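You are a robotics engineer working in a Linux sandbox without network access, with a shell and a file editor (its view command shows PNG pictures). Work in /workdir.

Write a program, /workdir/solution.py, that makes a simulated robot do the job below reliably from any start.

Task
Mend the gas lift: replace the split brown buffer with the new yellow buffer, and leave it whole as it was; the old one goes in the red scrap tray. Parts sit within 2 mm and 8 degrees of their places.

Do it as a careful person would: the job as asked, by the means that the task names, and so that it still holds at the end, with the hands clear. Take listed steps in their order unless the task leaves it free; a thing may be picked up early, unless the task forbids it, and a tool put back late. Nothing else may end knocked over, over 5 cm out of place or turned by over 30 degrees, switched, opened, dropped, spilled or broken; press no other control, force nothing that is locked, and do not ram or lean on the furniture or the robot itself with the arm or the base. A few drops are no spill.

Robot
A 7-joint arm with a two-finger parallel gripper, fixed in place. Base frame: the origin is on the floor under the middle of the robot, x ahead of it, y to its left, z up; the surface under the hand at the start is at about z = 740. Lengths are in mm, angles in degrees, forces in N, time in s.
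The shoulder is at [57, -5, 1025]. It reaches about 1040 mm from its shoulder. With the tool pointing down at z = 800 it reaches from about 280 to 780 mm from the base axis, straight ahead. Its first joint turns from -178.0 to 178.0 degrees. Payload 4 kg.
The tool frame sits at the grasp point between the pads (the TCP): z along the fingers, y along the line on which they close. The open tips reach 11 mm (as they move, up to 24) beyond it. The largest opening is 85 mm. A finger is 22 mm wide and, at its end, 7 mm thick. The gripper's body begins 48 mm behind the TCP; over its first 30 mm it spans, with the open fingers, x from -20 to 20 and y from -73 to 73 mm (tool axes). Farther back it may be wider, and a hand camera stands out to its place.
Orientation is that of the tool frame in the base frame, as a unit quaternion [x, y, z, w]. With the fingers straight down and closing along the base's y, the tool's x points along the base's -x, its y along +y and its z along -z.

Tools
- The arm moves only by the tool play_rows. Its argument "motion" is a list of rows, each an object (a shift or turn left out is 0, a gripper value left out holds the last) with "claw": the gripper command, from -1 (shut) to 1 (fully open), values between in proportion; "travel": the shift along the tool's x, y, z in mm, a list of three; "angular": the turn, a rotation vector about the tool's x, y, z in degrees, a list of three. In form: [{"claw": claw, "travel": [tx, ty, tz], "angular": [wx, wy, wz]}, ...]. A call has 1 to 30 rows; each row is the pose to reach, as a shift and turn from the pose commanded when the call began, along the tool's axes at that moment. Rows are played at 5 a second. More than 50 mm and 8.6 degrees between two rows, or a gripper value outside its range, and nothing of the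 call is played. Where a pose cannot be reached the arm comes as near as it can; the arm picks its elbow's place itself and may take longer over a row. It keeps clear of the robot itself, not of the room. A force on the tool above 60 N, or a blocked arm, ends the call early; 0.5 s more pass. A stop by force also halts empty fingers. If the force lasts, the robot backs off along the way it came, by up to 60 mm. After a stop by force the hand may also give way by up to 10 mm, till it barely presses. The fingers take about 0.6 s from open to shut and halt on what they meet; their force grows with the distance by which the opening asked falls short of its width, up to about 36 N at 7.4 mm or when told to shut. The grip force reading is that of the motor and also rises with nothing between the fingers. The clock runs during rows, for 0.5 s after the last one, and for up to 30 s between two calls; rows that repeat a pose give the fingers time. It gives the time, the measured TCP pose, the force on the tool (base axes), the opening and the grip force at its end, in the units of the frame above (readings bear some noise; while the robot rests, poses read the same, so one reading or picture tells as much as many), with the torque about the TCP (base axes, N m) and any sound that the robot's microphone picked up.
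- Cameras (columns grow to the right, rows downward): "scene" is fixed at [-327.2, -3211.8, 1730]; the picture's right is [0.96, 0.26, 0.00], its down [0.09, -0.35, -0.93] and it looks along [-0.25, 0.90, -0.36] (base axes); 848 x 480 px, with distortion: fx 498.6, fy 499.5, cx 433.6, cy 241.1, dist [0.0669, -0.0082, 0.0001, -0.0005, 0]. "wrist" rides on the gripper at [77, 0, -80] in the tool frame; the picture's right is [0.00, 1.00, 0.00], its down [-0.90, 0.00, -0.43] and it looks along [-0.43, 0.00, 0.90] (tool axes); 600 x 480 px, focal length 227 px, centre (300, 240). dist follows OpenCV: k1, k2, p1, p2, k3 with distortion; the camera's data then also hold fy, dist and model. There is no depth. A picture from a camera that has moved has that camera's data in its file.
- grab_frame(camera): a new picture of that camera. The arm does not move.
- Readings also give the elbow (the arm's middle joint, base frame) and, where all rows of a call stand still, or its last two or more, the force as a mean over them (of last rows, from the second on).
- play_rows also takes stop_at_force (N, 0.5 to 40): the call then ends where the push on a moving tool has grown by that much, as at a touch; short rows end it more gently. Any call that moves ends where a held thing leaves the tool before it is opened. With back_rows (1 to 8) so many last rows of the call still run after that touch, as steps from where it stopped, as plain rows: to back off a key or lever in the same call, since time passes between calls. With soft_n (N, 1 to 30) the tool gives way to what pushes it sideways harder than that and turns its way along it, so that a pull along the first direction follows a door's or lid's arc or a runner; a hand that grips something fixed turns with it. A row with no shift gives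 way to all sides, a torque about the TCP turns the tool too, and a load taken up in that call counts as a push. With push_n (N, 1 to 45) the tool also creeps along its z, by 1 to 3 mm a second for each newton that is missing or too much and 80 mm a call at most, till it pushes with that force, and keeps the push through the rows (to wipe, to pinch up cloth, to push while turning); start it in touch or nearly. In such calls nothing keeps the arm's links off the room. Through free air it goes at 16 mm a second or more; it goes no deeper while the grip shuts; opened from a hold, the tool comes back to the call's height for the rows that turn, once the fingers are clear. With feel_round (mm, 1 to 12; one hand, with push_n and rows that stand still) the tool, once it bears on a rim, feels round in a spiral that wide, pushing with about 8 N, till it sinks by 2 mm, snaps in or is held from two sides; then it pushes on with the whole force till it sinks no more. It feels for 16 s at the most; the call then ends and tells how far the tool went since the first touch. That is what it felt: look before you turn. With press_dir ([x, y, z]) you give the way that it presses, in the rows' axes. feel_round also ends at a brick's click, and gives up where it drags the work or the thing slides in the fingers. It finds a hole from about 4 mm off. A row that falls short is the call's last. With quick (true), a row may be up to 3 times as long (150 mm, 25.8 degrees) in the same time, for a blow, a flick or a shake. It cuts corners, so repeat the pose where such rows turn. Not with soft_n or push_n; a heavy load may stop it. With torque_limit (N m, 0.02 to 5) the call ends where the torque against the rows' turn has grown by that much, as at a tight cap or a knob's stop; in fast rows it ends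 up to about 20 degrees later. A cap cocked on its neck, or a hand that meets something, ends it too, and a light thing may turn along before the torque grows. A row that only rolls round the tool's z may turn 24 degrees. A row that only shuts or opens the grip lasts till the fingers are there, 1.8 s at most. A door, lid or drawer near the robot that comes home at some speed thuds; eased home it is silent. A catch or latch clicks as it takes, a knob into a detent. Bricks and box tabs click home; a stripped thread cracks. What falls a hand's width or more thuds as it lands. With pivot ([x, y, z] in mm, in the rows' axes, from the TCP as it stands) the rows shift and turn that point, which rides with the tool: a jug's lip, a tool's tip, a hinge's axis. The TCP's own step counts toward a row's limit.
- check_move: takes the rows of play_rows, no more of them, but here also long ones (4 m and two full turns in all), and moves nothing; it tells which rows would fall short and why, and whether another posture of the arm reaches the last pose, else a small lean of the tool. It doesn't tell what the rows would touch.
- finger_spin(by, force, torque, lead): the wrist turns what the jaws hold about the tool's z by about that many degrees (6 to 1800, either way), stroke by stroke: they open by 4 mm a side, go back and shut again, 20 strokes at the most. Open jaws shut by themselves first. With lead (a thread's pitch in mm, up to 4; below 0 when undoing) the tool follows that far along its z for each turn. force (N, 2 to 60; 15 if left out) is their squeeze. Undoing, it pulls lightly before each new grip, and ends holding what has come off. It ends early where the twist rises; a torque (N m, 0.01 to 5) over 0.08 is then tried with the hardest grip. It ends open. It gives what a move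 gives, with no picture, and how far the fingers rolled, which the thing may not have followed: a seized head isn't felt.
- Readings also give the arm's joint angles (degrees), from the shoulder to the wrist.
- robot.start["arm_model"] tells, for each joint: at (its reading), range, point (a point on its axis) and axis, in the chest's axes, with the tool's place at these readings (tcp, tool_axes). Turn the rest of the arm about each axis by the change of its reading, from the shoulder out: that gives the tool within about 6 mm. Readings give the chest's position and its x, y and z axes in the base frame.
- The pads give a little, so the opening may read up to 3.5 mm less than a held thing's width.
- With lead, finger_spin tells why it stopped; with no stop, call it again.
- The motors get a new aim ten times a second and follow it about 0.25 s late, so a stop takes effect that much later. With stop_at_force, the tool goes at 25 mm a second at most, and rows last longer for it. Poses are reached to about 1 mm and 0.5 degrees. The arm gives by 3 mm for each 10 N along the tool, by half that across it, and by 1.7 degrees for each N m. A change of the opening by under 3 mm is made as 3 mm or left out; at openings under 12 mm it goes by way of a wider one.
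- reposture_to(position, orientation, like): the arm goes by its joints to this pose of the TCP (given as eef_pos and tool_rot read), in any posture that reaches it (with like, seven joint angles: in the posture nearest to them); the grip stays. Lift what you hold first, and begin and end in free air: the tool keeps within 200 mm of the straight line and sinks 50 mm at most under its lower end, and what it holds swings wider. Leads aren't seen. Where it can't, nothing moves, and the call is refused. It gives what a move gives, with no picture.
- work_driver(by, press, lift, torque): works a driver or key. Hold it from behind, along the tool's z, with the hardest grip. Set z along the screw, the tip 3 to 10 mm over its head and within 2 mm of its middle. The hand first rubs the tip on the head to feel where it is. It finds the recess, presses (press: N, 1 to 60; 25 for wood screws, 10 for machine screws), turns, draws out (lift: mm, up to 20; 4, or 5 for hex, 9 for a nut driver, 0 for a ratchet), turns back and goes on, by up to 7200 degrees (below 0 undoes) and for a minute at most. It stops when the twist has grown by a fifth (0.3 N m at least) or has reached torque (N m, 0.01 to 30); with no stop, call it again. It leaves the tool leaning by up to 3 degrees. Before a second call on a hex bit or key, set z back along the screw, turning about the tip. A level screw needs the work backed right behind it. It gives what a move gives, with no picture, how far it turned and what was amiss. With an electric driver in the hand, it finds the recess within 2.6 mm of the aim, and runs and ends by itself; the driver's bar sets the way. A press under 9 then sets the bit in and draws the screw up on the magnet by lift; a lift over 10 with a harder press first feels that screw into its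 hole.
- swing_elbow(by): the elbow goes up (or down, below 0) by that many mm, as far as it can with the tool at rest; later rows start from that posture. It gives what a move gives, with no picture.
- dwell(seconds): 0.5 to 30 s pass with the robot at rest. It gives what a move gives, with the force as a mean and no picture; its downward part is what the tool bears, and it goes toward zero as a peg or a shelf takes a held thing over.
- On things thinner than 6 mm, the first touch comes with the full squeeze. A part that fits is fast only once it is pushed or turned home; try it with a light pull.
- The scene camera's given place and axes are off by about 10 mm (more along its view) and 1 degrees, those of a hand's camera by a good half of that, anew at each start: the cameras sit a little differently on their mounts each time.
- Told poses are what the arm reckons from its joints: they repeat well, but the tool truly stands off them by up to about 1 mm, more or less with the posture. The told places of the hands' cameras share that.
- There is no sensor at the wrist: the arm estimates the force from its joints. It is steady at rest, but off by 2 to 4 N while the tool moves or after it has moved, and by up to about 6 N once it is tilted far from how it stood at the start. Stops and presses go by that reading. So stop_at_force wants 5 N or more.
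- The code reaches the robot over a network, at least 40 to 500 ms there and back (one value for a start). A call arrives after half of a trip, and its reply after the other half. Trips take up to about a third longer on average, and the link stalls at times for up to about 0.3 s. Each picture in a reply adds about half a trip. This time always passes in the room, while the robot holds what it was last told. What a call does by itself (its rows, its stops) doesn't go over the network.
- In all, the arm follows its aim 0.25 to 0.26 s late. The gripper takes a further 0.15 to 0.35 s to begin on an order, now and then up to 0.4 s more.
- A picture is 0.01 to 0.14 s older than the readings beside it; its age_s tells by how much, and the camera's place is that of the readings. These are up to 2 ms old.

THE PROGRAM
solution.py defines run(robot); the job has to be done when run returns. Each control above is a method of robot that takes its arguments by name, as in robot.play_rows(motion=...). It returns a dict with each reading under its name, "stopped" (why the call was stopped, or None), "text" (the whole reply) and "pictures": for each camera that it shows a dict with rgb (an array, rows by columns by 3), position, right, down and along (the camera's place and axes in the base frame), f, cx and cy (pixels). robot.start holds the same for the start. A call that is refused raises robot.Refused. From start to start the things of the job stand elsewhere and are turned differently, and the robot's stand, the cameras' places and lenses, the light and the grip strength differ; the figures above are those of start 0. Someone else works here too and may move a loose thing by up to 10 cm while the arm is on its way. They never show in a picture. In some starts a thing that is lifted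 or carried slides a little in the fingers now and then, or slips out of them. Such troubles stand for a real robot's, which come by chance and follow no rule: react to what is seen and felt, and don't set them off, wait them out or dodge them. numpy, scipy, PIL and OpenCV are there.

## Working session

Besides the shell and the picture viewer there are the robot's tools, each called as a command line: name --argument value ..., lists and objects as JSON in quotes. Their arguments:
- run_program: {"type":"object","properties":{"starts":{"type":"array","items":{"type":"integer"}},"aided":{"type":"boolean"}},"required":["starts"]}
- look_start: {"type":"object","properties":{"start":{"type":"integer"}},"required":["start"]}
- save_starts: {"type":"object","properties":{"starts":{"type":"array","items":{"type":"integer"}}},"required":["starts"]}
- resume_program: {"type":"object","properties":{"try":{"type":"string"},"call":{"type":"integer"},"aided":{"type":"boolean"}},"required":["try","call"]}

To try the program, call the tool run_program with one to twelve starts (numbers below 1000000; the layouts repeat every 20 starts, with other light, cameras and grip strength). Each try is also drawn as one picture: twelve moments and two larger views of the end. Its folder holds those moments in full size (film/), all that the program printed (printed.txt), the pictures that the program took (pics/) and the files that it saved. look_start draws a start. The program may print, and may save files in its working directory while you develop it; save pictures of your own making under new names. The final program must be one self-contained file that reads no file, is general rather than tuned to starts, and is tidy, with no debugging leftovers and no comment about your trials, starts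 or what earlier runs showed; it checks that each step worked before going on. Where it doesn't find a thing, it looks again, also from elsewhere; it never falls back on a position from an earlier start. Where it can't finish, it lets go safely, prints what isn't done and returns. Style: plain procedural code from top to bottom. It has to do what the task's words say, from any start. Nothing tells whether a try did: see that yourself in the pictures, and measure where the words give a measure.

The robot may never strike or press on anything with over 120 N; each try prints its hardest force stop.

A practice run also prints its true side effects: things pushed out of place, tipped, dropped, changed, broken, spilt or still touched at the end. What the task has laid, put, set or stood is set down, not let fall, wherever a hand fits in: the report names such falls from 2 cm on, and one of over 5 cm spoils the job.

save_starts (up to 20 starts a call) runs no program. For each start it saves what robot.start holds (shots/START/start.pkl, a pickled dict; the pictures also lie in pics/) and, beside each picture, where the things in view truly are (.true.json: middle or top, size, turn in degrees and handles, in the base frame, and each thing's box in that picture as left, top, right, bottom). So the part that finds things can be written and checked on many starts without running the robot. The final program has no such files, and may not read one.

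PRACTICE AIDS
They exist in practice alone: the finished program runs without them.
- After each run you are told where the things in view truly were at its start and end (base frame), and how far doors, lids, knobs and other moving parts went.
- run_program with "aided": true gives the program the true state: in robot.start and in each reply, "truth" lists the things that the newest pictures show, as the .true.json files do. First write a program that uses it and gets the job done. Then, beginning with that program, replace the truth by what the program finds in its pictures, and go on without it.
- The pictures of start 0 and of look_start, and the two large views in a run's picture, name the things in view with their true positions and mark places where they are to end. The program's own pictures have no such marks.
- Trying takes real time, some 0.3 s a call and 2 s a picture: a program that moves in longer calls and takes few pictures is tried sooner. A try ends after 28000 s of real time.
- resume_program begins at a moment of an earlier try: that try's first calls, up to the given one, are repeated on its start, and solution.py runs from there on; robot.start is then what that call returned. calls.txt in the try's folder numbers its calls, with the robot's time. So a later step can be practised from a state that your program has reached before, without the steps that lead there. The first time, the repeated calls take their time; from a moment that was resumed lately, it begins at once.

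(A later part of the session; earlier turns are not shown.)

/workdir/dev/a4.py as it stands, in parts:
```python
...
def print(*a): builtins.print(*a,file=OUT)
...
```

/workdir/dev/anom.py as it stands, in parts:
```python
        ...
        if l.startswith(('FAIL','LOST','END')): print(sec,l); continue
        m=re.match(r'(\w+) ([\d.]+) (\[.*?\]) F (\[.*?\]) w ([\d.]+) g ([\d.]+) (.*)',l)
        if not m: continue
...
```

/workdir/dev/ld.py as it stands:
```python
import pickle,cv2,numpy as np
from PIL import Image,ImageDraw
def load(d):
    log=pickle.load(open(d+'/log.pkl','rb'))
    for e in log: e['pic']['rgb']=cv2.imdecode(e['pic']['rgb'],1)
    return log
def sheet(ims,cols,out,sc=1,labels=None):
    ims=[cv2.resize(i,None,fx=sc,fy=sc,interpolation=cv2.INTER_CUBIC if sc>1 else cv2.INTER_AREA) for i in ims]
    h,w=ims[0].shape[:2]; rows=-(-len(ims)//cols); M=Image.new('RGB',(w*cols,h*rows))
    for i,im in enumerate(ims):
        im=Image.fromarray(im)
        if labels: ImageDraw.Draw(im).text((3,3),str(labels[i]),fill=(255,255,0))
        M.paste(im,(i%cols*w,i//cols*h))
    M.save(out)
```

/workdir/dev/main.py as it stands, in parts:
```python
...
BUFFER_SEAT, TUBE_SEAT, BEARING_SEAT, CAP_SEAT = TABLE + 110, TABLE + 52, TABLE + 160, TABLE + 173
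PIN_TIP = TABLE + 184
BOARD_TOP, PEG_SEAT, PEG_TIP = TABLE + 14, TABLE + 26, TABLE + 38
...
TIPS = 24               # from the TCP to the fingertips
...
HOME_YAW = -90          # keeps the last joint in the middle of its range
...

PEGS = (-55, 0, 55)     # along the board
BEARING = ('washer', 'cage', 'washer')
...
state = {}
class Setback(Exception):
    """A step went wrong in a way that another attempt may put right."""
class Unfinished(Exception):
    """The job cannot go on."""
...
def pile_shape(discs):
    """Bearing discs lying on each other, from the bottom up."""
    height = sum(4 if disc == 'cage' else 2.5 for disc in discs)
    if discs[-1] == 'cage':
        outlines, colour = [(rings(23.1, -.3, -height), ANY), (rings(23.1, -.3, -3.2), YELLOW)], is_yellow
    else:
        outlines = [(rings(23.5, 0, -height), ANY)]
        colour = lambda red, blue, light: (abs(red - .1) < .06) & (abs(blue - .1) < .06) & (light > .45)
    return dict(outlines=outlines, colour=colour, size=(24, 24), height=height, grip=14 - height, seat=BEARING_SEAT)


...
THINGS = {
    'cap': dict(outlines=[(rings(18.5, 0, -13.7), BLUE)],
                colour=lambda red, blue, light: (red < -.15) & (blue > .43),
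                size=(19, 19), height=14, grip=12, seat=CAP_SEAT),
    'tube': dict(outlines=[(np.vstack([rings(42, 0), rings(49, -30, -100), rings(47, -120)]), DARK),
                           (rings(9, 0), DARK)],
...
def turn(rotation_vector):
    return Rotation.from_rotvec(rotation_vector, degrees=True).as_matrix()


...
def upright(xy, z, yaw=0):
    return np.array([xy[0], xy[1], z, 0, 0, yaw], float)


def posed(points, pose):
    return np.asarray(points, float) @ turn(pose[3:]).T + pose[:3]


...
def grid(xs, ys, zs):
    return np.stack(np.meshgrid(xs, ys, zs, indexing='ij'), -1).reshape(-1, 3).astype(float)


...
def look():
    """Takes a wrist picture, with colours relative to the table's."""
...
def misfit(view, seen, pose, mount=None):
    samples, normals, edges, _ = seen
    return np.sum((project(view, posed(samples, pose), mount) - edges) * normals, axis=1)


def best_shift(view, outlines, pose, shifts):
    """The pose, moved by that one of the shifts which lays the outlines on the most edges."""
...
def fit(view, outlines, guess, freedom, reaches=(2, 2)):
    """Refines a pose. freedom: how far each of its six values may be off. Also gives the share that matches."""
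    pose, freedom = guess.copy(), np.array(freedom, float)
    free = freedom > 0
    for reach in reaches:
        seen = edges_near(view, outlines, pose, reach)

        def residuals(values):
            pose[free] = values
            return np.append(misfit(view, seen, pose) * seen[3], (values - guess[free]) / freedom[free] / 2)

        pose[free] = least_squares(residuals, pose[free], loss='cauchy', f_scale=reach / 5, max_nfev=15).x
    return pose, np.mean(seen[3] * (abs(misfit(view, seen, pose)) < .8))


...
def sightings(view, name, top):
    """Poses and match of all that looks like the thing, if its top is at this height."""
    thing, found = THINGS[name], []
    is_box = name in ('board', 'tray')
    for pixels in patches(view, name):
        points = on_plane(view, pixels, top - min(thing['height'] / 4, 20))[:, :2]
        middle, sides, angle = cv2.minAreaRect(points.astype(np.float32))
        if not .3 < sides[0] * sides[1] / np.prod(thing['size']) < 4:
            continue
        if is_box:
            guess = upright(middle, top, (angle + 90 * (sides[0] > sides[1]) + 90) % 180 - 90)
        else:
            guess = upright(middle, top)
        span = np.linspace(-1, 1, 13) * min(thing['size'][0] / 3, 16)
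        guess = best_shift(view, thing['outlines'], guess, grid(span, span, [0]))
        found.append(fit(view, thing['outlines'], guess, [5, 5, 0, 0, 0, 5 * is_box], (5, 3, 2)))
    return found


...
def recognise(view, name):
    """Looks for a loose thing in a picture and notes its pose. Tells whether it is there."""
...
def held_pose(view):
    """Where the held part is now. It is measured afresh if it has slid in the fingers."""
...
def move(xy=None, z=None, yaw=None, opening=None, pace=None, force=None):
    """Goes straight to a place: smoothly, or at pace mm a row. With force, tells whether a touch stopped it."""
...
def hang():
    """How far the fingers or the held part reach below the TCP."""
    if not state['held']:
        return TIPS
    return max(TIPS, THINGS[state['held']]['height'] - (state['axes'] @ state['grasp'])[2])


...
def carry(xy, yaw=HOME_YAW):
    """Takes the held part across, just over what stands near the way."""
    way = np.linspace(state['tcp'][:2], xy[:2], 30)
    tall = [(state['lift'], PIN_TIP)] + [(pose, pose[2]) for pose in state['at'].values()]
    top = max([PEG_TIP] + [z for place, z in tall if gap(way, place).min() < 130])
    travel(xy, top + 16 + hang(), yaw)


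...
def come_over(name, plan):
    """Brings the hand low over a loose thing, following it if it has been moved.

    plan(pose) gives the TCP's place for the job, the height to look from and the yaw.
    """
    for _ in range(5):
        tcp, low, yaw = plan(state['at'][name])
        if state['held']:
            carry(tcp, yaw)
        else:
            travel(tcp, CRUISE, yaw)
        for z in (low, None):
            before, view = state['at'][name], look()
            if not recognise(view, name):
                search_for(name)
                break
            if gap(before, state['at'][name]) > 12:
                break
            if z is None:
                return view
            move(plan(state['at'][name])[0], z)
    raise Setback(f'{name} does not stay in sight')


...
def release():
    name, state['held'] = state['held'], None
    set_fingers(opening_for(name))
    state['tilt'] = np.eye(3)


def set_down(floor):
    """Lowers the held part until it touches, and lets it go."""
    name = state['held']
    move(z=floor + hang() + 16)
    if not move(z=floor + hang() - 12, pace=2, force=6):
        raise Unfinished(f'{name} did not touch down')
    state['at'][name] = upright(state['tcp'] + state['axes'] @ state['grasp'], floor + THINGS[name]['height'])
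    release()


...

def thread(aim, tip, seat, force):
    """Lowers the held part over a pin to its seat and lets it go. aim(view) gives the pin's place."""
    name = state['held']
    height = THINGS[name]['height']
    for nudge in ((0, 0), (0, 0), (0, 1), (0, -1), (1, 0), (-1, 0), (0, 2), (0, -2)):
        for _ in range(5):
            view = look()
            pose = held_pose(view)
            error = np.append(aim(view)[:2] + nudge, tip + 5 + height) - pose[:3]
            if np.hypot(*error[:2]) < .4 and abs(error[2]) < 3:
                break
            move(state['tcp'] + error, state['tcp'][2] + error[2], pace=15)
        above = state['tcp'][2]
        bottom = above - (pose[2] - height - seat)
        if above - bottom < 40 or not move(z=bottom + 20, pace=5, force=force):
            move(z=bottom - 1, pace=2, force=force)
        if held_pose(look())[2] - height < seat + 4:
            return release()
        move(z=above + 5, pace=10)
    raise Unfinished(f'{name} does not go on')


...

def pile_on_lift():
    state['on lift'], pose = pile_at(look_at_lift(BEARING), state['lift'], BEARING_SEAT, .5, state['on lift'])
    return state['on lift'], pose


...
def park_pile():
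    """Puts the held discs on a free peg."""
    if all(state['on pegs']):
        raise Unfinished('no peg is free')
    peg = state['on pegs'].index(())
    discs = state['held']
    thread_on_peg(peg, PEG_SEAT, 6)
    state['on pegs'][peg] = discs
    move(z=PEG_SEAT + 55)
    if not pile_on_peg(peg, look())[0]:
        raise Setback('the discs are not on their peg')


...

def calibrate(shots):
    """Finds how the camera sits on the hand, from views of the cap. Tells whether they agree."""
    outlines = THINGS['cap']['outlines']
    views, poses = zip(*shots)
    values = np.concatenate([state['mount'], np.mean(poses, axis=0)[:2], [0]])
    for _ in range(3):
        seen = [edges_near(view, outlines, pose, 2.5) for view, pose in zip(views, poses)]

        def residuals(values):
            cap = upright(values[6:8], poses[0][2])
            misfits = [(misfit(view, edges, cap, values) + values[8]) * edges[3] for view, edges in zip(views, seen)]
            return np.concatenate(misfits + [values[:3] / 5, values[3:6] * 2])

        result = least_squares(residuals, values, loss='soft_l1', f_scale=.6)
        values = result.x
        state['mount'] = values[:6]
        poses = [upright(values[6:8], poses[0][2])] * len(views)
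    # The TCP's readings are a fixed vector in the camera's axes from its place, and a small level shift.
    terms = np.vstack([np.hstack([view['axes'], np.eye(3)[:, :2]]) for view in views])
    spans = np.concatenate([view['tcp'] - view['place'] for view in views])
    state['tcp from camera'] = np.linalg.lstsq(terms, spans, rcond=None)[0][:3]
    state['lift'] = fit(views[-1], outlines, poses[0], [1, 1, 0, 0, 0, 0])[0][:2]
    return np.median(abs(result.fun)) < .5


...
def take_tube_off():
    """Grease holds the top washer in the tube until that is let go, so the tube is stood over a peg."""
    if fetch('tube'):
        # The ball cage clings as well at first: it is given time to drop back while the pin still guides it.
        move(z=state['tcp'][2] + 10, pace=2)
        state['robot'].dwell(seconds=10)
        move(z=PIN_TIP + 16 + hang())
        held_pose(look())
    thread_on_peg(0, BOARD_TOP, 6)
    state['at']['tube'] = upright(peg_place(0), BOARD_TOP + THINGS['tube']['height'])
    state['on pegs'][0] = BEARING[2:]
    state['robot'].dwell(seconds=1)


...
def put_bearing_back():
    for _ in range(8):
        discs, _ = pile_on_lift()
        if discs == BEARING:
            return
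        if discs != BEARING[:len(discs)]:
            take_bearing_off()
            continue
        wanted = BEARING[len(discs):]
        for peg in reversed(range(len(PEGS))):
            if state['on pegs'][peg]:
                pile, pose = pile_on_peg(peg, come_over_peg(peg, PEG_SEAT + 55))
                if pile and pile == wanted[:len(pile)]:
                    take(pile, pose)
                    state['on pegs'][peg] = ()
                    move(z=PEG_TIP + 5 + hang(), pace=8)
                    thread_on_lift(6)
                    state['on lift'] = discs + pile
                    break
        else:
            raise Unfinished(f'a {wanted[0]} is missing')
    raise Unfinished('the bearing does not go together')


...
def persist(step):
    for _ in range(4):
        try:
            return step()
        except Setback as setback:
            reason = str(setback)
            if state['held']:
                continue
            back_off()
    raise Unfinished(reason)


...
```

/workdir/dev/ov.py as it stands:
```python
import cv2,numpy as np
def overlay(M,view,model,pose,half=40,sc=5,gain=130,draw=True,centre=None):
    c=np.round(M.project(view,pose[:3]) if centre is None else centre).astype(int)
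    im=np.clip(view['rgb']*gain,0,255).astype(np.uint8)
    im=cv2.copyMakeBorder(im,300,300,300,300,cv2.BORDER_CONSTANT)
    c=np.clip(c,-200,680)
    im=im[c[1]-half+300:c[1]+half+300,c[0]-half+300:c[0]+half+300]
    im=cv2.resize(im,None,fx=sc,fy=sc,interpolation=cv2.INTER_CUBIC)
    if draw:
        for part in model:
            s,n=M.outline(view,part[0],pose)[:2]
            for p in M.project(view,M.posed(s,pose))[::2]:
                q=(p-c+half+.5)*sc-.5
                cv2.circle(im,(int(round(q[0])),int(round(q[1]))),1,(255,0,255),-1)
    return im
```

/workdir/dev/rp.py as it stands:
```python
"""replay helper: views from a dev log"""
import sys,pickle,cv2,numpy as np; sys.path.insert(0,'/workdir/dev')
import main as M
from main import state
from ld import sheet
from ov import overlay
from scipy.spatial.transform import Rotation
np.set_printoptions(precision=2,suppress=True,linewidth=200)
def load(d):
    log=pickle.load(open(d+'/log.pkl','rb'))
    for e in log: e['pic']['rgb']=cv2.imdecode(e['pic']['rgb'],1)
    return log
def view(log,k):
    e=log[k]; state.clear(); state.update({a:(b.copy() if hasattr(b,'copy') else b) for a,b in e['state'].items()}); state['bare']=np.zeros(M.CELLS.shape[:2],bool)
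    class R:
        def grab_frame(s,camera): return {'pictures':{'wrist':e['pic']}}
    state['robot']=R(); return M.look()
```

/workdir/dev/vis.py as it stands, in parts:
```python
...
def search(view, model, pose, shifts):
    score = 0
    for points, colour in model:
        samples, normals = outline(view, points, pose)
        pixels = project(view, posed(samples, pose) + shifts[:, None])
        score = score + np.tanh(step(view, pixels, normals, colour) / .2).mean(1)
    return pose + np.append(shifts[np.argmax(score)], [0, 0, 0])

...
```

```bash
cd /workdir/dev; python - <<'E'
s=open('main.py').read()
def rep(a,b,n=1):
    global s
    assert s.count(a)==n,(a,s.count(a))
    s=s.replace(a,b)
rep("PEGS = (-55, 0, 55)     # along the board","PEGS = (0, 55, -55)     # along the board; from over the first two, the camera sees the board's end")
rep("grip=14 - height","grip=16 - height")
rep('''Also gives the share that matches."""''','''Also gives how well it matches.

    The match is the share of the outline that lies on edges, or less if these all run one way.
    """''')
rep('''    return pose, np.mean(seen[3] * (abs(misfit(view, seen, pose)) < .8))
''','''    normals, matching = seen[1], seen[3] * (abs(misfit(view, seen, pose)) < .8)
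    weakest = np.linalg.eigvalsh(normals.T * matching @ normals / len(normals))[0]
    return pose, min(matching.mean(), 8 * weakest)
''')
rep('''        if is_box:
            guess = upright(middle, top, (angle + 90 * (sides[0] > sides[1]) + 90) % 180 - 90)
        else:
            guess = upright(middle, top)
        span = np.linspace(-1, 1, 13) * min(thing['size'][0] / 3, 16)
        guess = best_shift(view, thing['outlines'], guess, grid(span, span, [0]))
''','''        guess = upright(middle, top, is_box * ((angle + 90 * (sides[0] > sides[1]) + 90) % 180 - 90))
        span = np.linspace(-1, 1, 13) * min(thing['size'][0] / 3, 16)
        guess = best_shift(view, thing['outlines'], guess, grid(span, span, [0]))
        if is_box:      # a part of its length may be out of sight
            guess = fit(view, thing['outlines'], guess, [5, 5, 0, 0, 0, 5], (5,))[0]
            guess = best_shift(view, thing['outlines'], guess, grid([0], np.arange(-60, 61), [0]) @ turn(guess[3:]).T)
''')
rep("raise Setback(f'{name} does not stay in sight')","raise Unfinished(f'{name} does not stay in sight')")
rep('''            reason = str(setback)
            if state['held']:
                continue
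''','''            reason = str(setback)
''')
a=s.index("def thread(aim"); b=s.index("def pile_on_lift")
s=s[:a]+'''def thread(aim, tip, seat, floor, force):
    """Lowers the held part over a pin to its seat, or the fingertips to the floor, and lets it go.

    aim(view) gives the pin's place.
    """
    name = state['held']
    height = THINGS[name]['height']
    for nudge in ((0, 0), (0, 0), (0, 1), (0, -1), (1, 0), (-1, 0), (0, 2), (0, -2)):
        for _ in range(6):
            view = look()
            pose = held_pose(view)
            error = np.append(aim(view)[:2] + nudge, tip + 5 + height) - pose[:3]
            if np.hypot(*error[:2]) < .5 and abs(error[2]) < 3:
                break
            move(state['tcp'] + error, state['tcp'][2] + error[2], pace=15)
        above = view['tcp'][2]
        lowest = max(above - (pose[2] - height - seat) - 1, floor + TIPS + 1.5)
        if above - lowest < 40 or not move(z=lowest + 20, pace=5, force=force):
            move(z=lowest, pace=2, force=force)
        if pose[2] - held_pose(look())[2] > above - lowest - 4.5:
            return release()
        move(z=above + 5, pace=10)
    raise Unfinished(f'{name} does not go on')


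def thread_on_lift(force, floor=TUBE_SEAT):
    carry(state['lift'])
    thread(lambda view: state['lift'], PIN_TIP, THINGS[state['held']]['seat'], floor, force)


def peg_place(peg):
    return posed([0, PEGS[peg], 0], state['at']['board'])


def come_over_peg(peg, low):
    return come_over('board', lambda pose: (peg_place(peg), low, HOME_YAW))


def thread_on_peg(peg, seat):
    def aim(view):
        recognise(view, 'board')
        return peg_place(peg)

    come_over_peg(peg, PEG_TIP + max(16 + hang(), 85))
    thread(aim, PEG_TIP, seat, BOARD_TOP, 6)


'''+s[b:]
rep("thread_on_peg(peg, PEG_SEAT, 6)","thread_on_peg(peg, PEG_SEAT)")
rep("thread_on_peg(0, BOARD_TOP, 6)","thread_on_peg(0, BOARD_TOP)")
rep("                    thread_on_lift(6)\n","                    thread_on_lift(6, BEARING_SEAT + THINGS[discs]['height'] if discs else BEARING_SEAT - 20)\n")
open('main.py','w').write(s)
E
cat > t3.py <<'E'
from rp import *
import sys
for d,true in (('../runs/018_start3',(575,365.3)),('../runs/018_start4',(674.8,269.4))):
    log=load(d)
    mount=log[12]['state']['mount']
    for k,e in enumerate(log):
        if k<4 or 'peg' in e['tag'] and (k<20 or k>54):
            v=view(log,k); state['mount']=mount; state['lift']=log[12]['state']['lift']
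            state['at'].pop('board',None)
            r=M.recognise(v,'board'); a=state['at'].get('board')
            sg=[round(m,2) for p,m in M.sightings(v,'board',754)]
            out=[]
            for dy in (0,-8):
                p,m=M.fit(v,M.THINGS['board']['outlines'],M.upright(np.add(true,(0,dy)),754),[5,5,0,0,0,3],(4,2.5,2)); out.append((p[:2]-true,round(m,2)))
            print(k,e['tag'][-30:],v['tcp'].round(0),None if a is None else a[:2]-true,sg,*out)
E
python t3.py
```

```text
0 survey [ 560.  -60. 1070.] None [] (array([0., 0.]), np.float64(0.0)) (array([ 0., -8.]), np.float64(0.0))
1 survey [ 560.   60. 1070.] None [] (array([0.01, 3.8 ]), np.float64(-0.0)) (array([-0.34, -7.57]), np.float64(0.01))
2 survey [ 560.  180. 1069.] [-0.55  4.7 ] [np.float64(0.62)] (array([-0.54,  4.69]), np.float64(0.62)) (array([-0.46, -7.62]), np.float64(0.0))
3 survey [ 540.  300. 1071.] [-0.42  3.67] [np.float64(0.97)] (array([-0.42,  3.67]), np.float64(0.97)) (array([-0.36, -8.99]), np.float64(0.03))
16 on_peg/come_over_peg/come_over [ 575.  306. 1036.] [-0.01  3.28] [np.float64(0.96)] (array([-0.01,  3.28]), np.float64(0.96)) (array([ 0.03, -9.53]), np.float64(0.1))
17 on_peg/come_over_peg/come_over [575. 299. 890.] None [np.float64(0.13)] (array([0.4 , 0.64]), np.float64(0.05)) (array([ 0.41, -7.34]), np.float64(0.11))
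18 _tube_off/thread_on_peg/thread [575. 299. 890.] None [np.float64(0.03)] (array([0.34, 0.16]), np.float64(0.08)) (array([ 0.38, -5.94]), np.float64(0.1))
19 _tube_off/thread_on_peg/thread [575. 303. 878.] None [np.float64(0.08)] (array([0.16, 2.49]), np.float64(0.07)) (array([ 0.2 , -8.75]), np.float64(0.03))
60 on_peg/come_over_peg/come_over [576. 354. 965.] [-0.68 -0.2 ] [np.float64(0.98)] (array([-0.68, -0.2 ]), np.float64(0.98)) (array([-0.72, -7.06]), np.float64(0.04))
61 on_peg/come_over_peg/come_over [574. 358. 817.] [-0.23 -0.16] [np.float64(0.71)] (array([-0.23, -0.16]), np.float64(0.71)) (array([-0.28, -9.17]), np.float64(0.05))
62 on_peg/come_over_peg/come_over [575. 379. 818.] [-0.11 -0.  ] [np.float64(0.64)] (array([-0.11, -0.  ]), np.float64(0.64)) (array([-0.26, -8.75]), np.float64(0.06))
63 _over_peg/come_over/search_for [ 575.  288. 1070.] [-1.05 -0.4 ] [np.float64(0.98)] (array([-1.05, -0.4 ]), np.float64(0.98)) (array([-1.05, -0.41]), np.float64(0.98))
64 on_peg/come_over_peg/come_over [574. 380. 817.] [-0.33 -0.08] [np.float64(0.63)] (array([-0.33, -0.08]), np.float64(0.63)) (array([-0.35, -7.42]), np.float64(0.06))
65 _over_peg/come_over/search_for [ 574.  289. 1070.] [-0.75 -0.37] [np.float64(0.98)] (array([-0.75, -0.36]), np.float64(0.98)) (array([-0.75, -0.47]), np.float64(0.98))
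66 on_peg/come_over_peg/come_over [574. 381. 818.] [-0.    0.13] [np.float64(0.62)] (array([-0.  ,  0.13]), np.float64(0.62)) (array([-0.05, -6.6 ]), np.float64(0.05))
67 _over_peg/come_over/search_for [ 575.  290. 1070.] [-0.71 -0.38] [np.float64(0.98)] (array([-0.71, -0.38]), np.float64(0.98)) (array([-0.71, -7.09]), np.float64(0.03))
68 on_peg/come_over_peg/come_over [575. 382. 819.] [0.05 0.03] [np.float64(0.66)] (array([0.05, 0.03]), np.float64(0.66)) (array([ 0.06, -8.05]), np.float64(0.06))
69 _over_peg/come_over/search_for [ 575.  290. 1070.] [-0.99  0.08] [np.float64(0.98)] (array([-0.99,  0.08]), np.float64(0.98)) (array([-0.99, -5.3 ]), np.float64(0.03))
85 g_back/come_over_peg/come_over [574. 328. 975.] [-0.59 -0.5 ] [np.float64(0.96)] (array([-0.59, -0.5 ]), np.float64(0.96)) (array([-0.62, -6.96]), np.float64(0.13))
86 g_back/come_over_peg/come_over [575. 331. 821.] [-0.23 -0.14] [np.float64(0.94)] (array([-0.23, -0.14]), np.float64(0.94)) (array([-0.23, -3.84]), np.float64(0.16))
0 survey [ 559.  -60. 1069.] None [np.float64(0.13)] (array([0., 0.]), np.float64(0.0)) (array([ 0., -8.]), np.float64(0.0))
1 survey [ 560.   61. 1070.] None [np.float64(0.32), np.float64(0.11)] (array([-0.3 ,  0.96]), np.float64(0.33)) (array([-0.64, -8.32]), np.float64(0.04))
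2 survey [ 560.  180. 1069.] [-0.18 -0.16] [np.float64(0.62), np.float64(0.14)] (array([-0.18, -0.17]), np.float64(0.63)) (array([-0.19, -0.17]), np.float64(0.62))
3 survey [ 540.  300. 1071.] [ 0.04 -0.  ] [np.float64(0.64), np.float64(0.16)] (array([ 0.06, -0.01]), np.float64(0.64)) (array([ 0.06, -0.01]), np.float64(0.64))
16 on_peg/come_over_peg/come_over [ 675.  214. 1037.] [ 0.07 -0.26] [np.float64(0.98)] (array([ 0.07, -0.26]), np.float64(0.98)) (array([ 0.05, -7.96]), np.float64(0.05))
17 on_peg/come_over_peg/come_over [675. 213. 891.] [ 0.01 -0.5 ] [np.float64(0.77)] (array([ 0.01, -0.5 ]), np.float64(0.77)) (array([-0.04, -7.06]), np.float64(0.13))
18 _tube_off/thread_on_peg/thread [675. 213. 891.] [ 0.06 -0.51] [np.float64(0.77)] (array([ 0.06, -0.51]), np.float64(0.77)) (array([ 0.09, -7.58]), np.float64(0.12))
19 _tube_off/thread_on_peg/thread [675. 215. 879.] [-0.09 -0.14] [np.float64(0.76)] (array([-0.09, -0.14]), np.float64(0.76)) (array([-0.09, -7.3 ]), np.float64(0.09))
55 g_back/come_over_peg/come_over [675. 269. 821.] [0.09 0.09] [np.float64(0.97)] (array([0.09, 0.09]), np.float64(0.97)) (array([ 0.1 , -8.59]), np.float64(0.09))
61 g_back/come_over_peg/come_over [674. 214. 975.] [-0.29 -0.04] [np.float64(0.98)] (array([-0.29, -0.04]), np.float64(0.98)) (array([-0.32, -7.01]), np.float64(0.06))
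62 g_back/come_over_peg/come_over [675. 214. 821.] [-0.04  0.47] [np.float64(0.74)] (array([-0.04,  0.47]), np.float64(0.74)) (array([-0.04, -8.14]), np.float64(0.09))
```

```bash
cd /workdir; cat dev/main.py dev/wrap.py > solution.py
```

```text
(no output)
```

run_program --starts '[3,4,10]' --aided true

```text
start 3: the program ran to its end; ended at 399 s after 266 calls; force stops 0; side effects: none; picture: runs/019_start3/film.png
truly, at the start (base frame, mm): outer tube middle [606.0, 150.0, 852.0], turned -90.0 degrees; scrap top [726.0, 6.0, 744.0], turned -80.0 degrees
truly, at the end (base frame, mm): outer tube middle [606.0, 151.0, 852.0], turned -90.0 degrees; retaining cap middle [606.0, 150.0, 920.0], turned -90.0 degrees; split brown buffer middle [726.0, 5.0, 755.0], turned -90.0 degrees; scrap top [726.0, 6.0, 744.0], turned -80.0 degrees; red scrap tray middle [726.0, 6.0, 757.0], turned -80.0 degrees; parking board middle [576.0, 369.0, 759.0], turned -90.0 degrees
The gas lift has its new buffer and is whole again; the old buffer is in the scrap tray.

start 4: the program ran to its end; ended at 472 s after 276 calls; force stops 0; side effects: none; picture: runs/019_start4/film.png
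truly, at the start (base frame, mm): yellow buffer middle [683.0, -45.0, 751.0], turned -165.0 degrees; outer tube middle [706.0, 50.0, 852.0], turned -90.0 degrees; retaining cap middle [706.0, 50.0, 920.0], turned -90.0 degrees; scrap top [917.0, -81.0, 744.0], turned -75.0 degrees
truly, at the end (base frame, mm): outer tube middle [707.0, 50.0, 852.0], turned -90.0 degrees; retaining cap middle [706.0, 50.0, 920.0], turned -77.0 degrees; split brown buffer middle [918.0, -82.0, 755.0], turned 172.0 degrees; scrap top [918.0, -81.0, 744.0], turned -75.0 degrees; parking board middle [676.0, 271.0, 759.0], turned -90.0 degrees; red scrap tray middle [918.0, -81.0, 757.0], turned -75.0 degrees
The gas lift has its new buffer and is whole again; the old buffer is in the scrap tray.

start 10: the program ran to its end; ended at 348 s after 245 calls; force stops 0; side effects: none; picture: runs/019_start10/film.png
truly, at the start (base frame, mm): yellow buffer middle [646.0, -157.0, 751.0], turned -10.0 degrees; outer tube middle [606.0, 50.0, 852.0], turned -90.0 degrees; scrap top [763.0, -102.0, 744.0], turned -113.0 degrees
truly, at the end (base frame, mm): outer tube middle [607.0, 50.0, 852.0], turned -90.0 degrees; retaining cap middle [606.0, 50.0, 920.0], turned -90.0 degrees; split brown buffer middle [763.0, -102.0, 755.0], turned -120.0 degrees; scrap top [763.0, -102.0, 744.0], turned -113.0 degrees; red scrap tray middle [763.0, -102.0, 757.0], turned -113.0 degrees; leaflet middle [768.0, 306.0, 873.0], turned -88.0 degrees; parking board middle [576.0, 268.0, 759.0], turned -90.0 degrees
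The gas lift has its new buffer and is whole again; the old buffer is in the scrap tray.
```

View /workdir/runs/019_start3/film.png

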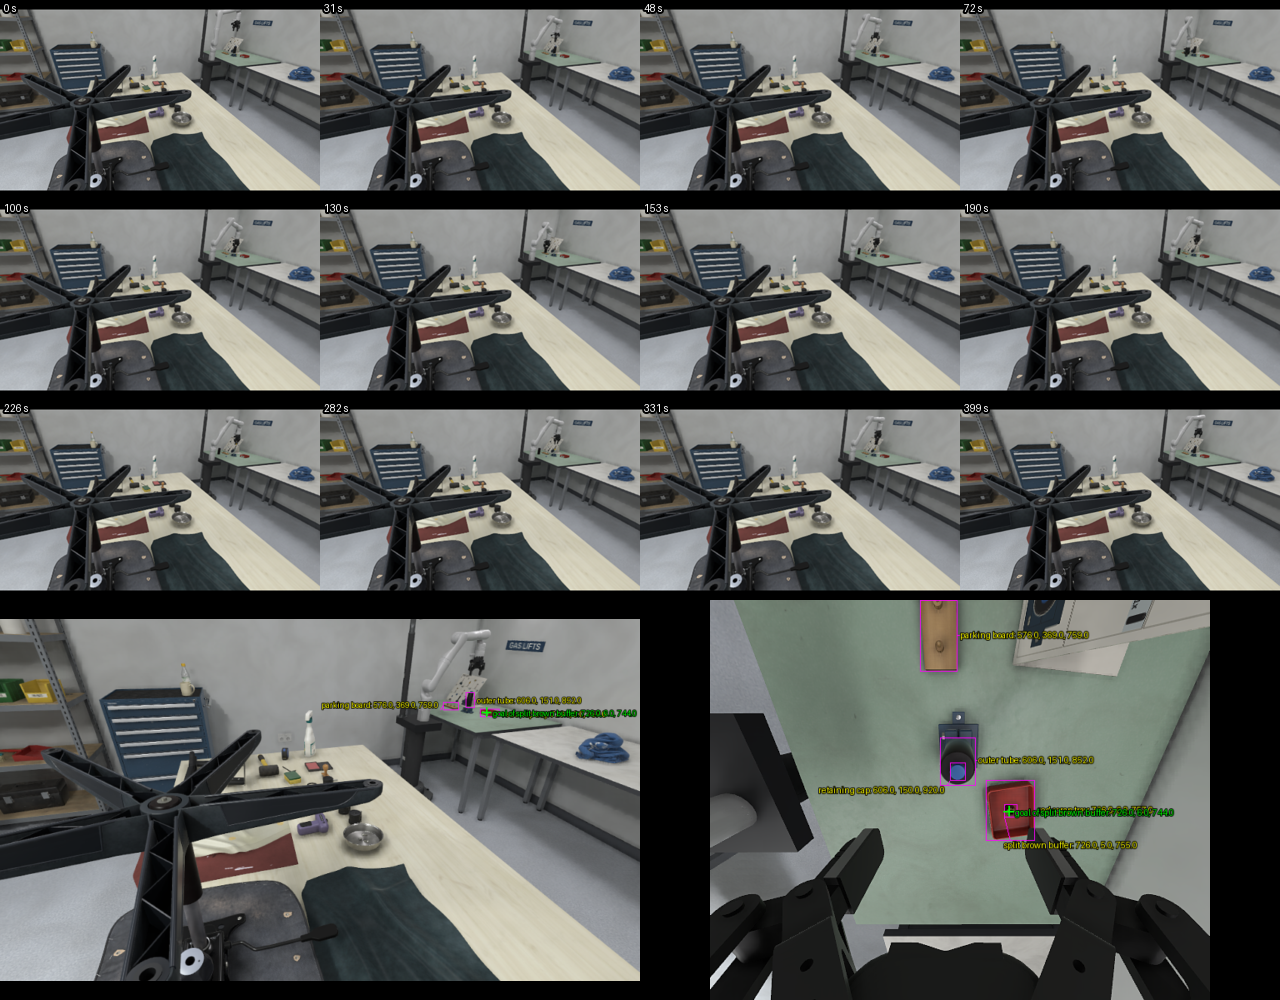

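```bash
cd /workdir; awk '/put_bearing_back/,0' runs/019_start3/log.txt | cut -c1-170 | sed 's/thread_on_peg\/come_over_peg\//../;s/put_on_lift\///;s/thread_on_lift\///' | grep -v "^PIC" | tail -110
```

```text
  put_bearing_back/carry/travel/move 261.9 [574.9, 423.1, 964.3] F [0.3, 0.0, 0.6] w 23.6 g 33.7  
  put_bearing_back/carry/travel/move 264.7 [606.0, 149.1, 964.0] F [0.7, 0.7, 0.2] w 23.6 g 33.8  
   > held_pose (('washer', 'cage'), [606.25, 148.4, 953.89], 'grasp', [0.09, -0.04, -10.36], [0.89])
  put_bearing_back/thread/move 266.5 [605.5, 150.0, 944.9] F [0.0, 0.2, 1.2] w 23.6 g 34.2  
   > held_pose (('washer', 'cage'), [605.31, 148.83, 935.06], 'grasp', [0.11, -0.03, -10.36], [0.88])
  put_bearing_back/thread/move 267.9 [605.8, 150.9, 945.1] F [-0.3, 0.4, 0.5] w 23.6 g 34.0  
   > held_pose (('washer', 'cage'), [605.43, 149.84, 934.95], 'grasp', [0.09, -0.04, -10.36], [0.9])
  put_bearing_back/thread/move 269.5 [606.5, 150.4, 946.1] F [0.1, 0.6, 0.4] w 23.6 g 33.6  
   > held_pose (('washer', 'cage'), [606.53, 149.44, 935.75], 'grasp', [0.11, -0.03, -10.36], [0.89])
  put_bearing_back/thread/move 271.1 [605.4, 149.7, 945.8] F [0.3, -0.1, 0.3] w 23.6 g 33.5  
   > held_pose (('washer', 'cage'), [605.28, 148.94, 935.95], 'grasp', [0.11, -0.03, -10.36], [0.89])
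  put_bearing_back/thread/move 272.7 [605.3, 149.8, 945.7] F [0.2, -0.3, 0.4] w 23.6 g 34.4  
   > held_pose (('washer', 'cage'), [605.24, 148.94, 935.86], 'grasp', [0.1, -0.03, -10.36], [0.9])
  put_bearing_back/thread/move 274.2 [606.4, 150.4, 944.6] F [0.4, -0.4, 0.0] w 23.6 g 33.6  
  put_bearing_back/thread/move 278.0 [606.1, 150.2, 916.7] F [0.6, -1.0, 3.1] w 23.6 g 34.1  
   > held_pose (('washer', 'cage'), [606.23, 149.05, 906.66], 'grasp', [0.11, -0.02, -10.36], [0.83])
  put_bearing_back/thread/release/set_fingers 280.4 [606.1, 150.1, 915.7] F [0.8, -1.0, 1.5] w 42.0 g 0.0  
  put_bearing_back/pile_on_lift/look_at_lift/travel/move 281.8 [606.0, 150.4, 976.3] F [1.0, -0.2, 0.3] w 42.0 g 0.0  
  put_bearing_back/pile_on_lift/look_at_lift/travel/move 282.8 [606.0, 149.4, 975.6] F [0.7, -0.2, 0.4] w 42.0 g 0.0  
  put_bearing_back/pile_on_lift/look_at_lift/move 283.9 [605.7, 148.9, 960.6] F [1.0, 0.0, 1.2] w 42.0 g 0.0  
   > pile_at (('washer', 'cage'), [0.35, -0.05], [0.53, 0.85, 0.61, 0.7, 0.87])
  put_bearing_back/come_over_peg/come_over/travel/move 285.4 [605.8, 149.3, 974.9] F [1.2, -0.9, -0.1] w 42.0 g 0.0  
  put_bearing_back/come_over_peg/come_over/travel/move 287.8 [574.8, 365.3, 975.1] F [1.6, 0.4, 1.7] w 42.0 g 0.1  
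   > recognise ('board', True, [574.89, 368.16, 754.0, 0.0, 0.0, 0.23], [0.99])
  put_bearing_back/come_over_peg/come_over/move 290.3 [575.0, 368.7, 820.5] F [0.9, 0.1, 1.4] w 42.0 g 0.1  
   > recognise ('board', True, [575.27, 368.22, 754.0, 0.0, 0.0, 0.2], [0.97])
   > pile_at (('washer',), [0.36, -0.02], [0.8, 0.26, 0.46, 0.41, 0.48])
  put_bearing_back/take/move 293.4 [575.8, 369.0, 781.4] F [0.4, -0.5, 0.4] w 42.0 g 0.1  
  put_bearing_back/take/set_fingers 295.0 [575.8, 369.1, 781.4] F [0.6, -0.6, 0.5] w 23.6 g 34.1  
   > take (('washer',), 'grasp', [-0.01, -0.18, -13.05], 'vs', [-0.26, 0.17, -13.05], [0.71])
  put_bearing_back/move 297.0 [575.7, 368.8, 806.6] F [1.1, -1.8, -0.1] w 23.6 g 33.8  
  put_bearing_back/carry/travel/move 299.1 [575.5, 368.9, 964.9] F [0.7, -1.1, 1.0] w 23.6 g 33.6  
  put_bearing_back/carry/travel/move 301.5 [606.6, 148.7, 964.8] F [-0.3, -0.6, -0.2] w 23.6 g 33.9  
   > held_pose (('washer',), [606.59, 148.53, 951.88], 'grasp', [0.13, 0.18, -13.05], [0.88])
  put_bearing_back/thread/move 303.2 [605.6, 149.9, 944.0] F [-1.0, 0.2, -0.1] w 23.6 g 33.5  
   > held_pose (('washer',), [605.42, 148.99, 931.26], 'grasp', [0.12, 0.13, -13.05], [0.8])
  put_bearing_back/thread/move 305.9 [605.6, 149.9, 931.3] F [0.1, -0.7, 0.1] w 23.6 g 33.7  
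   > held_pose (('washer',), [605.36, 149.12, 918.66], 'grasp', [0.17, 0.25, -13.05], [0.58])
  put_bearing_back/thread/release/set_fingers 307.8 [605.6, 149.9, 931.7] F [-0.1, -0.7, 0.3] w 42.4 g 0.1  
  put_bearing_back/pile_on_lift/look_at_lift/travel/move 309.0 [605.6, 149.9, 974.9] F [-0.7, -0.6, 0.2] w 42.4 g 0.2  
  put_bearing_back/pile_on_lift/look_at_lift/travel/move 310.0 [605.4, 149.9, 975.1] F [-0.4, -0.8, 0.3] w 42.4 g 0.0  
  put_bearing_back/pile_on_lift/look_at_lift/move 311.1 [605.8, 148.4, 959.6] F [-0.3, -0.4, 0.5] w 42.4 g 0.1  
   > pile_at (('washer', 'cage', 'washer'), [-0.08, -0.04], [0.52, 0.33, 0.91, 0.27, 0.58])
  put_tube_back/fetch/set_fingers 313.2 [605.8, 148.6, 960.0] F [-0.3, -0.5, 0.5] w 67.6 g 0.0  
   > clear_yaw ([420.11, 359.85, 836.0], -90)
  put_tube_back/fetch/come_over/travel/move 314.3 [605.7, 148.5, 975.2] F [0.1, -0.7, 0.0] w 67.6 g 0.0  
  put_tube_back/fetch/come_over/travel/move 317.1 [420.2, 360.2, 974.4] F [0.2, 0.0, -0.3] w 67.6 g 0.0  
   > recognise ('tube', True, [420.21, 360.19, 860.0, 0.0, 0.0, 0.0], [0.2, 0.65, 0.24, 0.51])
   > clear_yaw ([420.21, 360.19, 836.0], -90)
  put_tube_back/fetch/come_over/move 319.2 [419.8, 360.6, 905.2] F [0.4, 0.1, 0.3] w 67.6 g 0.0  
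   > recognise ('tube', True, [420.23, 359.63, 860.0, 0.0, 0.0, 0.0], [0.77, 0.28])
  put_tube_back/fetch/take/move 323.4 [421.1, 361.0, 835.2] F [1.2, 1.2, 0.6] w 67.6 g 0.0  
  put_tube_back/fetch/take/set_fingers 325.4 [420.7, 361.0, 835.3] F [0.6, 0.9, 0.7] w 48.8 g 33.8  
   > take ('tube', 'grasp', [0.21, -0.56, 24.52], 'vs', [-0.05, -0.48, 24.52], [0.71])
  put_tube_back/carry/travel/move 328.1 [421.3, 361.2, 1035.7] F [0.3, -1.1, -2.7] w 48.8 g 33.6  
  put_tube_back/carry/travel/move 331.0 [605.5, 149.1, 1035.5] F [-0.4, -0.2, -2.8] w 48.8 g 33.4  
   > held_pose ('tube', [605.47, 147.46, 1060.35], 'grasp', [0.22, -0.59, 24.52], [0.71])
  put_tube_back/thread/move 332.5 [604.9, 150.5, 1024.4] F [-0.4, -0.4, -1.1] w 48.8 g 34.0  
   > held_pose ('tube', [604.74, 148.76, 1049.25], 'grasp', [0.23, -0.59, 24.52], [0.7])
  put_tube_back/thread/move 334.1 [606.2, 151.3, 1023.2] F [-0.1, -0.3, -1.2] w 48.8 g 33.0  
   > held_pose ('tube', [606.29, 149.55, 1048.05], 'grasp', [0.23, -0.6, 24.52], [0.71])
  put_tube_back/thread/move 335.5 [606.3, 151.0, 1024.8] F [0.0, 0.0, -1.2] w 48.8 g 33.8  
   > held_pose ('tube', [606.19, 149.47, 1049.43], 'grasp', [0.23, -0.6, 24.52], [0.71])
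  put_tube_back/thread/move 337.0 [605.6, 150.7, 1025.1] F [0.1, -0.2, -1.6] w 48.8 g 34.2  
   > held_pose ('tube', [605.39, 149.05, 1048.85], 'grasp', [0.23, -0.6, 24.52], [0.7])
  put_tube_back/thread/move 343.1 [605.2, 150.3, 905.8] F [-0.6, -0.6, -1.7] w 48.8 g 33.5  
  put_tube_back/thread/move 346.0 [605.4, 150.4, 887.2] F [-0.5, 0.2, -2.0] w 48.8 g 34.1  
   > held_pose ('tube', [605.36, 148.87, 911.84], 'grasp', [0.23, -0.6, 24.52], [0.36, 0.41])
  put_tube_back/thread/release/set_fingers 347.9 [605.5, 150.4, 887.6] F [-0.5, 0.0, 0.4] w 67.6 g 0.1  
  put_tube_back/look_at_lift/travel/move 349.6 [605.7, 150.4, 975.3] F [-0.3, 0.2, 0.3] w 67.6 g 0.0  
  put_tube_back/look_at_lift/travel/move 350.5 [605.3, 149.3, 974.5] F [-0.5, -0.6, 0.6] w 67.6 g 0.1  
  put_tube_back/look_at_lift/move 351.6 [606.1, 148.9, 960.2] F [0.4, -0.5, 1.0] w 67.6 g 0.1  
   > on_lift ('tube', [-0.36, 0.0, 911.36], [0.46])
  put_cap_back/fetch/set_fingers 353.6 [605.6, 149.1, 960.3] F [0.5, -0.8, 0.7] w 37.6 g 0.1  
   > clear_yaw ([439.95, 138.9, 766.0], -90)
  put_cap_back/fetch/come_over/travel/move 354.7 [605.7, 149.2, 974.7] F [0.4, -0.4, 0.3] w 37.6 g 0.0  
  put_cap_back/fetch/come_over/travel/move 356.8 [439.6, 139.4, 975.1] F [-0.3, -0.5, 0.2] w 37.6 g 0.1  
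   > recognise ('cap', True, [439.56, 138.91, 754.0, 0.0, 0.0, 0.0], [0.73, 0.62])
   > clear_yaw ([439.56, 138.91, 766.0], -90)
  put_cap_back/fetch/come_over/move 359.3 [439.7, 139.2, 798.6] F [1.0, -0.7, 1.4] w 37.6 g 0.1  
   > recognise ('cap', True, [440.08, 139.16, 754.0, 0.0, 0.0, 0.0], [0.97, 0.36])
  put_cap_back/fetch/take/move 362.1 [440.1, 140.2, 765.7] F [0.6, -1.1, 1.5] w 37.6 g 0.0  
  put_cap_back/fetch/take/set_fingers 363.5 [440.3, 140.2, 765.9] F [0.6, -1.1, 1.6] w 18.8 g 33.9  
   > take ('cap', 'grasp', [0.33, -0.16, -12.17], 'vs', [0.13, -0.16, -12.17], [0.65])
  put_cap_back/carry/travel/move 366.4 [439.5, 139.8, 966.0] F [0.0, -0.7, 1.4] w 18.8 g 34.3  
  put_cap_back/carry/travel/move 368.4 [606.7, 148.8, 965.8] F [0.0, 0.4, -0.2] w 18.8 g 34.1  
   > held_pose ('cap', [606.38, 148.13, 953.97], 'grasp', [0.26, 0.09, -12.17], [0.73])
  put_cap_back/thread/move 370.8 [606.4, 150.9, 953.4] F [-0.5, 0.1, -0.6] w 18.8 g 33.7  
   > held_pose ('cap', [606.14, 150.07, 941.27], 'grasp', [0.23, 0.22, -12.17], [0.74])
  put_cap_back/thread/move 372.3 [605.9, 149.7, 955.9] F [-0.6, 0.2, -0.5] w 18.8 g 33.4  
   > held_pose ('cap', [605.87, 149.0, 943.47], 'grasp', [0.23, 0.16, -12.17], [0.73])
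  put_cap_back/thread/move 375.4 [606.3, 150.0, 940.0] F [-1.3, -0.8, 4.5] w 18.8 g 34.0  
   > held_pose ('cap', [606.31, 149.15, 927.82], 'grasp', [0.25, 0.15, -12.17], [0.78])
  put_cap_back/thread/release/set_fingers 378.4 [605.8, 150.2, 939.1] F [-0.5, -0.6, 1.1] w 36.9 g 0.1  
  put_cap_back/look_at_lift/travel/move 379.6 [605.4, 149.9, 975.4] F [-0.1, -0.6, -0.1] w 36.9 g 0.1  
  put_cap_back/look_at_lift/travel/move 380.6 [606.4, 148.3, 975.4] F [0.2, -0.5, -0.2] w 36.9 g 0.1  
  put_cap_back/look_at_lift/move 381.7 [605.3, 150.2, 960.2] F [0.9, -0.7, 0.4] w 36.9 g 0.0  
   > on_lift ('cap', [0.44, 0.0, 927.97], [1.0])
  press_cap_home/travel/move 383.2 [605.1, 150.2, 975.5] F [1.0, -1.1, 1.4] w 36.9 g 0.1  
  press_cap_home/travel/move 384.7 [605.8, 148.9, 975.1] F [0.4, -1.0, 1.4] w 0.0 g 26.9  
  press_cap_home/move 386.1 [606.5, 150.5, 958.9] F [-0.2, -1.0, 0.7] w 0.0 g 27.1  
  press_cap_home/move 388.6 [606.3, 150.1, 951.4] F [-0.8, -0.6, 2.1] w 0.0 g 23.9 stopped in row 7: the force on the tool changed by as much a 
  press_cap_home 391.8 [606.0, 150.0, 949.8] F [-13.9, -4.1, 45.5] w 0.0 g 24.0  {'heard': 'snap'}
  press_cap_home/move 393.1 [606.0, 150.0, 954.2] F [-1.0, -0.8, 0.8] w 0.0 g 27.1  
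  press_cap_home/look_at_lift/travel/move 394.1 [605.8, 149.8, 975.1] F [1.0, 0.0, 0.5] w 0.0 g 27.2  
  press_cap_home/look_at_lift/travel/move 395.7 [605.8, 149.9, 975.1] F [0.9, 0.0, 0.6] w 36.9 g 0.1  
  press_cap_home/look_at_lift/move 396.8 [605.4, 148.5, 959.5] F [-0.6, -0.5, 1.3] w 36.9 g 0.1  
   > on_lift ('cap', [-0.15, 0.0, 927.29], [0.98])
  move 398.8 [605.8, 148.8, 1070.0] F [0.1, -0.7, -0.3] w 85.1 g 0.0  
cpu 6.242891962000001
```

```bash
cd /workdir/dev; python - <<'E'
s=open('main.py').read()
def rep(a,b,n=1):
    global s
    assert s.count(a)==n,(a,s.count(a))
    s=s.replace(a,b)
rep("""        if pose[2] - held_pose(look())[2] > above - lowest - 4.5:
            return release()
""","""        # A part that has slid down in the fingers is seated while the hand is still higher.
        if state['tcp'][2] < lowest + 4.5 or held_pose(look())[2] - height < seat + 3:
            return release()
""")
open('main.py','w').write(s)
E
cat > summ.py <<'E'
"""summary of dev logs: python summ.py runs/020*"""
import sys,re,ast,collections,numpy as np
for d in sys.argv[1:]:
    try: L=open(d+'/log.txt').read().split('\n')
    except Exception: continue
    out=collections.defaultdict(list); ev=[]; tag=''; g=0; lastg={}
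    for l in L:
        if l.startswith('PIC'): tag=l
        elif l.startswith('!!') or 'Error' in l: ev.append(tag+' '+l)
        elif l.startswith('   >'):
            m=re.match(r'   > (\w+) (.*)',l); n=m[1]
            try: v=eval(m[2],{'np':np})
            except Exception: continue
            if n=='on_lift':
                out['L '+v[0][:3]].append(v[2][-1])
                if v[1] is None: ev.append(f'{tag} on_lift {v}')
            if n=='recognise':
                if v[1]: out['R '+str(v[0])[:3]].append(max(v[3]))
                elif 'survey' not in tag: ev.append(f'{tag} not recognised {v}')
            if n=='take': lastg=v[2]; out['T '+str(v[0])[:4]].append(v[5][-1])
            if n=='held_pose':
                out['H '+str(v[0])[:4]].append(max(v[4]))
                if np.linalg.norm(np.subtract(v[3],lastg))>1.5: ev.append(f'{tag} slide {v[0]} {np.round(np.subtract(v[3],lastg),1)} {v[4]}')
                lastg=v[3]
            if n=='pile_at': out['piles'].append(''.join(x[0] for x in v[0]) or '-')
            if n=='calibrate': out['cal'].append(v[3])
        elif l.startswith('  '):
            if 'stopped' in l and 'set_down' not in l and 'press' not in l: ev.append(tag.split()[1]+' '+l.strip()[:150])
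            if 'heard' in l: out['heard'].append(re.search(r"'heard': '([^']*)",l)[1])
            m=re.search(r' g ([\d.]+)',l)
            if m: g=max(g,float(m[1]))
    print(d.split('/')[-1],'grip',g,' '.join(out.pop('piles',[])),out.pop('heard',[]),out.pop('cal',[]),'|',' '.join(f'{k}:{min(v)}' for k,v in sorted(out.items()) if min(v)<.6))
    for e in ev[:14]: print('     ',e[:230])
E
cd ..; cat dev/main.py dev/wrap.py > solution.py; python dev/summ.py runs/019*
```

```text
019_start10 grip 35.5 wc wc - - wc wc w wcw ['pop', 'thud', 'snap'] [[605.54, 49.37]] | H new :0.48 H tube:0.43 L tub:0.47 R boa:0.5 T cap:0.56 T old :0.49 T tube:0.42
      PIC 30 take_bearing_off/park_pile/thread_on_peg/thread not recognised ('board', False, [575.3, 265.61, 754.0, 0.0, 0.0, 0.14], [0.39, 0.07, 0.18, 0.06, 0.48, 0.08, 0.14])
019_start3 grip 34.6 wc wc - - wc wc w wcw ['pop', 'thud', 'snap'] [[605.71, 149.2]] | H ('wa:0.58 H new :0.38 H tube:0.41 L tub:0.46 R boa:0.51 T old :0.38 T tube:0.46
      PIC 31 take_bearing_off/park_pile/thread_on_peg/thread not recognised ('board', False, [575.37, 366.53, 754.0, 0.0, 0.0, 0.13], [0.35, 0.02, 0.15, 0.13, 0.16, 0.08, 0.18])
019_start4 grip 22.5 wc wc - - wc wc w wcw ['pop', 'thud', 'snap'] [[704.87, 49.61]] | H ('wa:0.39 H cap:0.58 H new :0.43 H tube:0.44 L tub:0.54 R boa:0.51 T cap:0.57 T old :0.38 T tube:0.38
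      PIC 30 take_bearing_off/park_pile/thread_on_peg/thread not recognised ('board', False, [674.89, 266.21, 754.0, 0.0, 0.0, 0.02], [0.38, 0.04, 0.2, 0.11, 0.44, 0.15, 0.27])
      PIC 31 take_bearing_off/park_pile/thread_on_peg/thread not recognised ('board', False, [674.89, 266.21, 754.0, 0.0, 0.0, 0.02], [0.39, 0.06, 0.21, 0.02, 0.44, 0.1, 0.28])
      PIC 32 take_bearing_off/park_pile/thread_on_peg/thread not recognised ('board', False, [674.89, 266.21, 754.0, 0.0, 0.0, 0.02], [0.38, 0.01, 0.19, 0.2, 0.46, 0.1, 0.26])
      PIC 33 take_bearing_off/park_pile/thread_on_peg/thread not recognised ('board', False, [674.89, 266.21, 754.0, 0.0, 0.0, 0.02], [0.4, 0.02, 0.18, 0.12, 0.41, 0.17, 0.29])
      33 take_bearing_off/park_pile/thread_on_peg/thread/move 192.9 [676.4, 322.0, 791.8] F [-1.5, -0.2, -0.6] w 23.2 g 22.1 stopped in row 8: the force on the
      PIC 35 take_bearing_off/park_pile/thread_on_peg/thread slide ('washer', 'cage') [ 0.  -2.1  0.2] [0.35, 0.47]
      PIC 36 take_bearing_off/park_pile/thread_on_peg/thread not recognised ('board', False, [675.13, 269.06, 754.0, 0.0, 0.0, -0.06], [0.45, 0.05, 0.19, 0.15, 0.45, 0.04, 0.26])
      PIC 37 take_bearing_off/park_pile/thread_on_peg/thread not recognised ('board', False, [675.13, 269.06, 754.0, 0.0, 0.0, -0.06], [0.42, 0.05, 0.42, 0.23, 0.27])
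      PIC 38 take_bearing_off/park_pile/thread_on_peg/thread not recognised ('board', False, [675.13, 269.06, 754.0, 0.0, 0.0, -0.06], [0.48, 0.05, 0.2, 0.07, 0.48, 0.11, 0.31])
      PIC 39 take_bearing_off/park_pile/thread_on_peg/thread not recognised ('board', False, [675.13, 269.06, 754.0, 0.0, 0.0, -0.06], [0.45, 0.05, 0.19, 0.12, 0.45, 0.15, 0.19])
      PIC 40 take_bearing_off/park_pile/thread_on_peg/thread not recognised ('board', False, [675.13, 269.06, 754.0, 0.0, 0.0, -0.06], [0.41, 0.04, 0.15, 0.2, 0.41, 0.1, 0.22])
```

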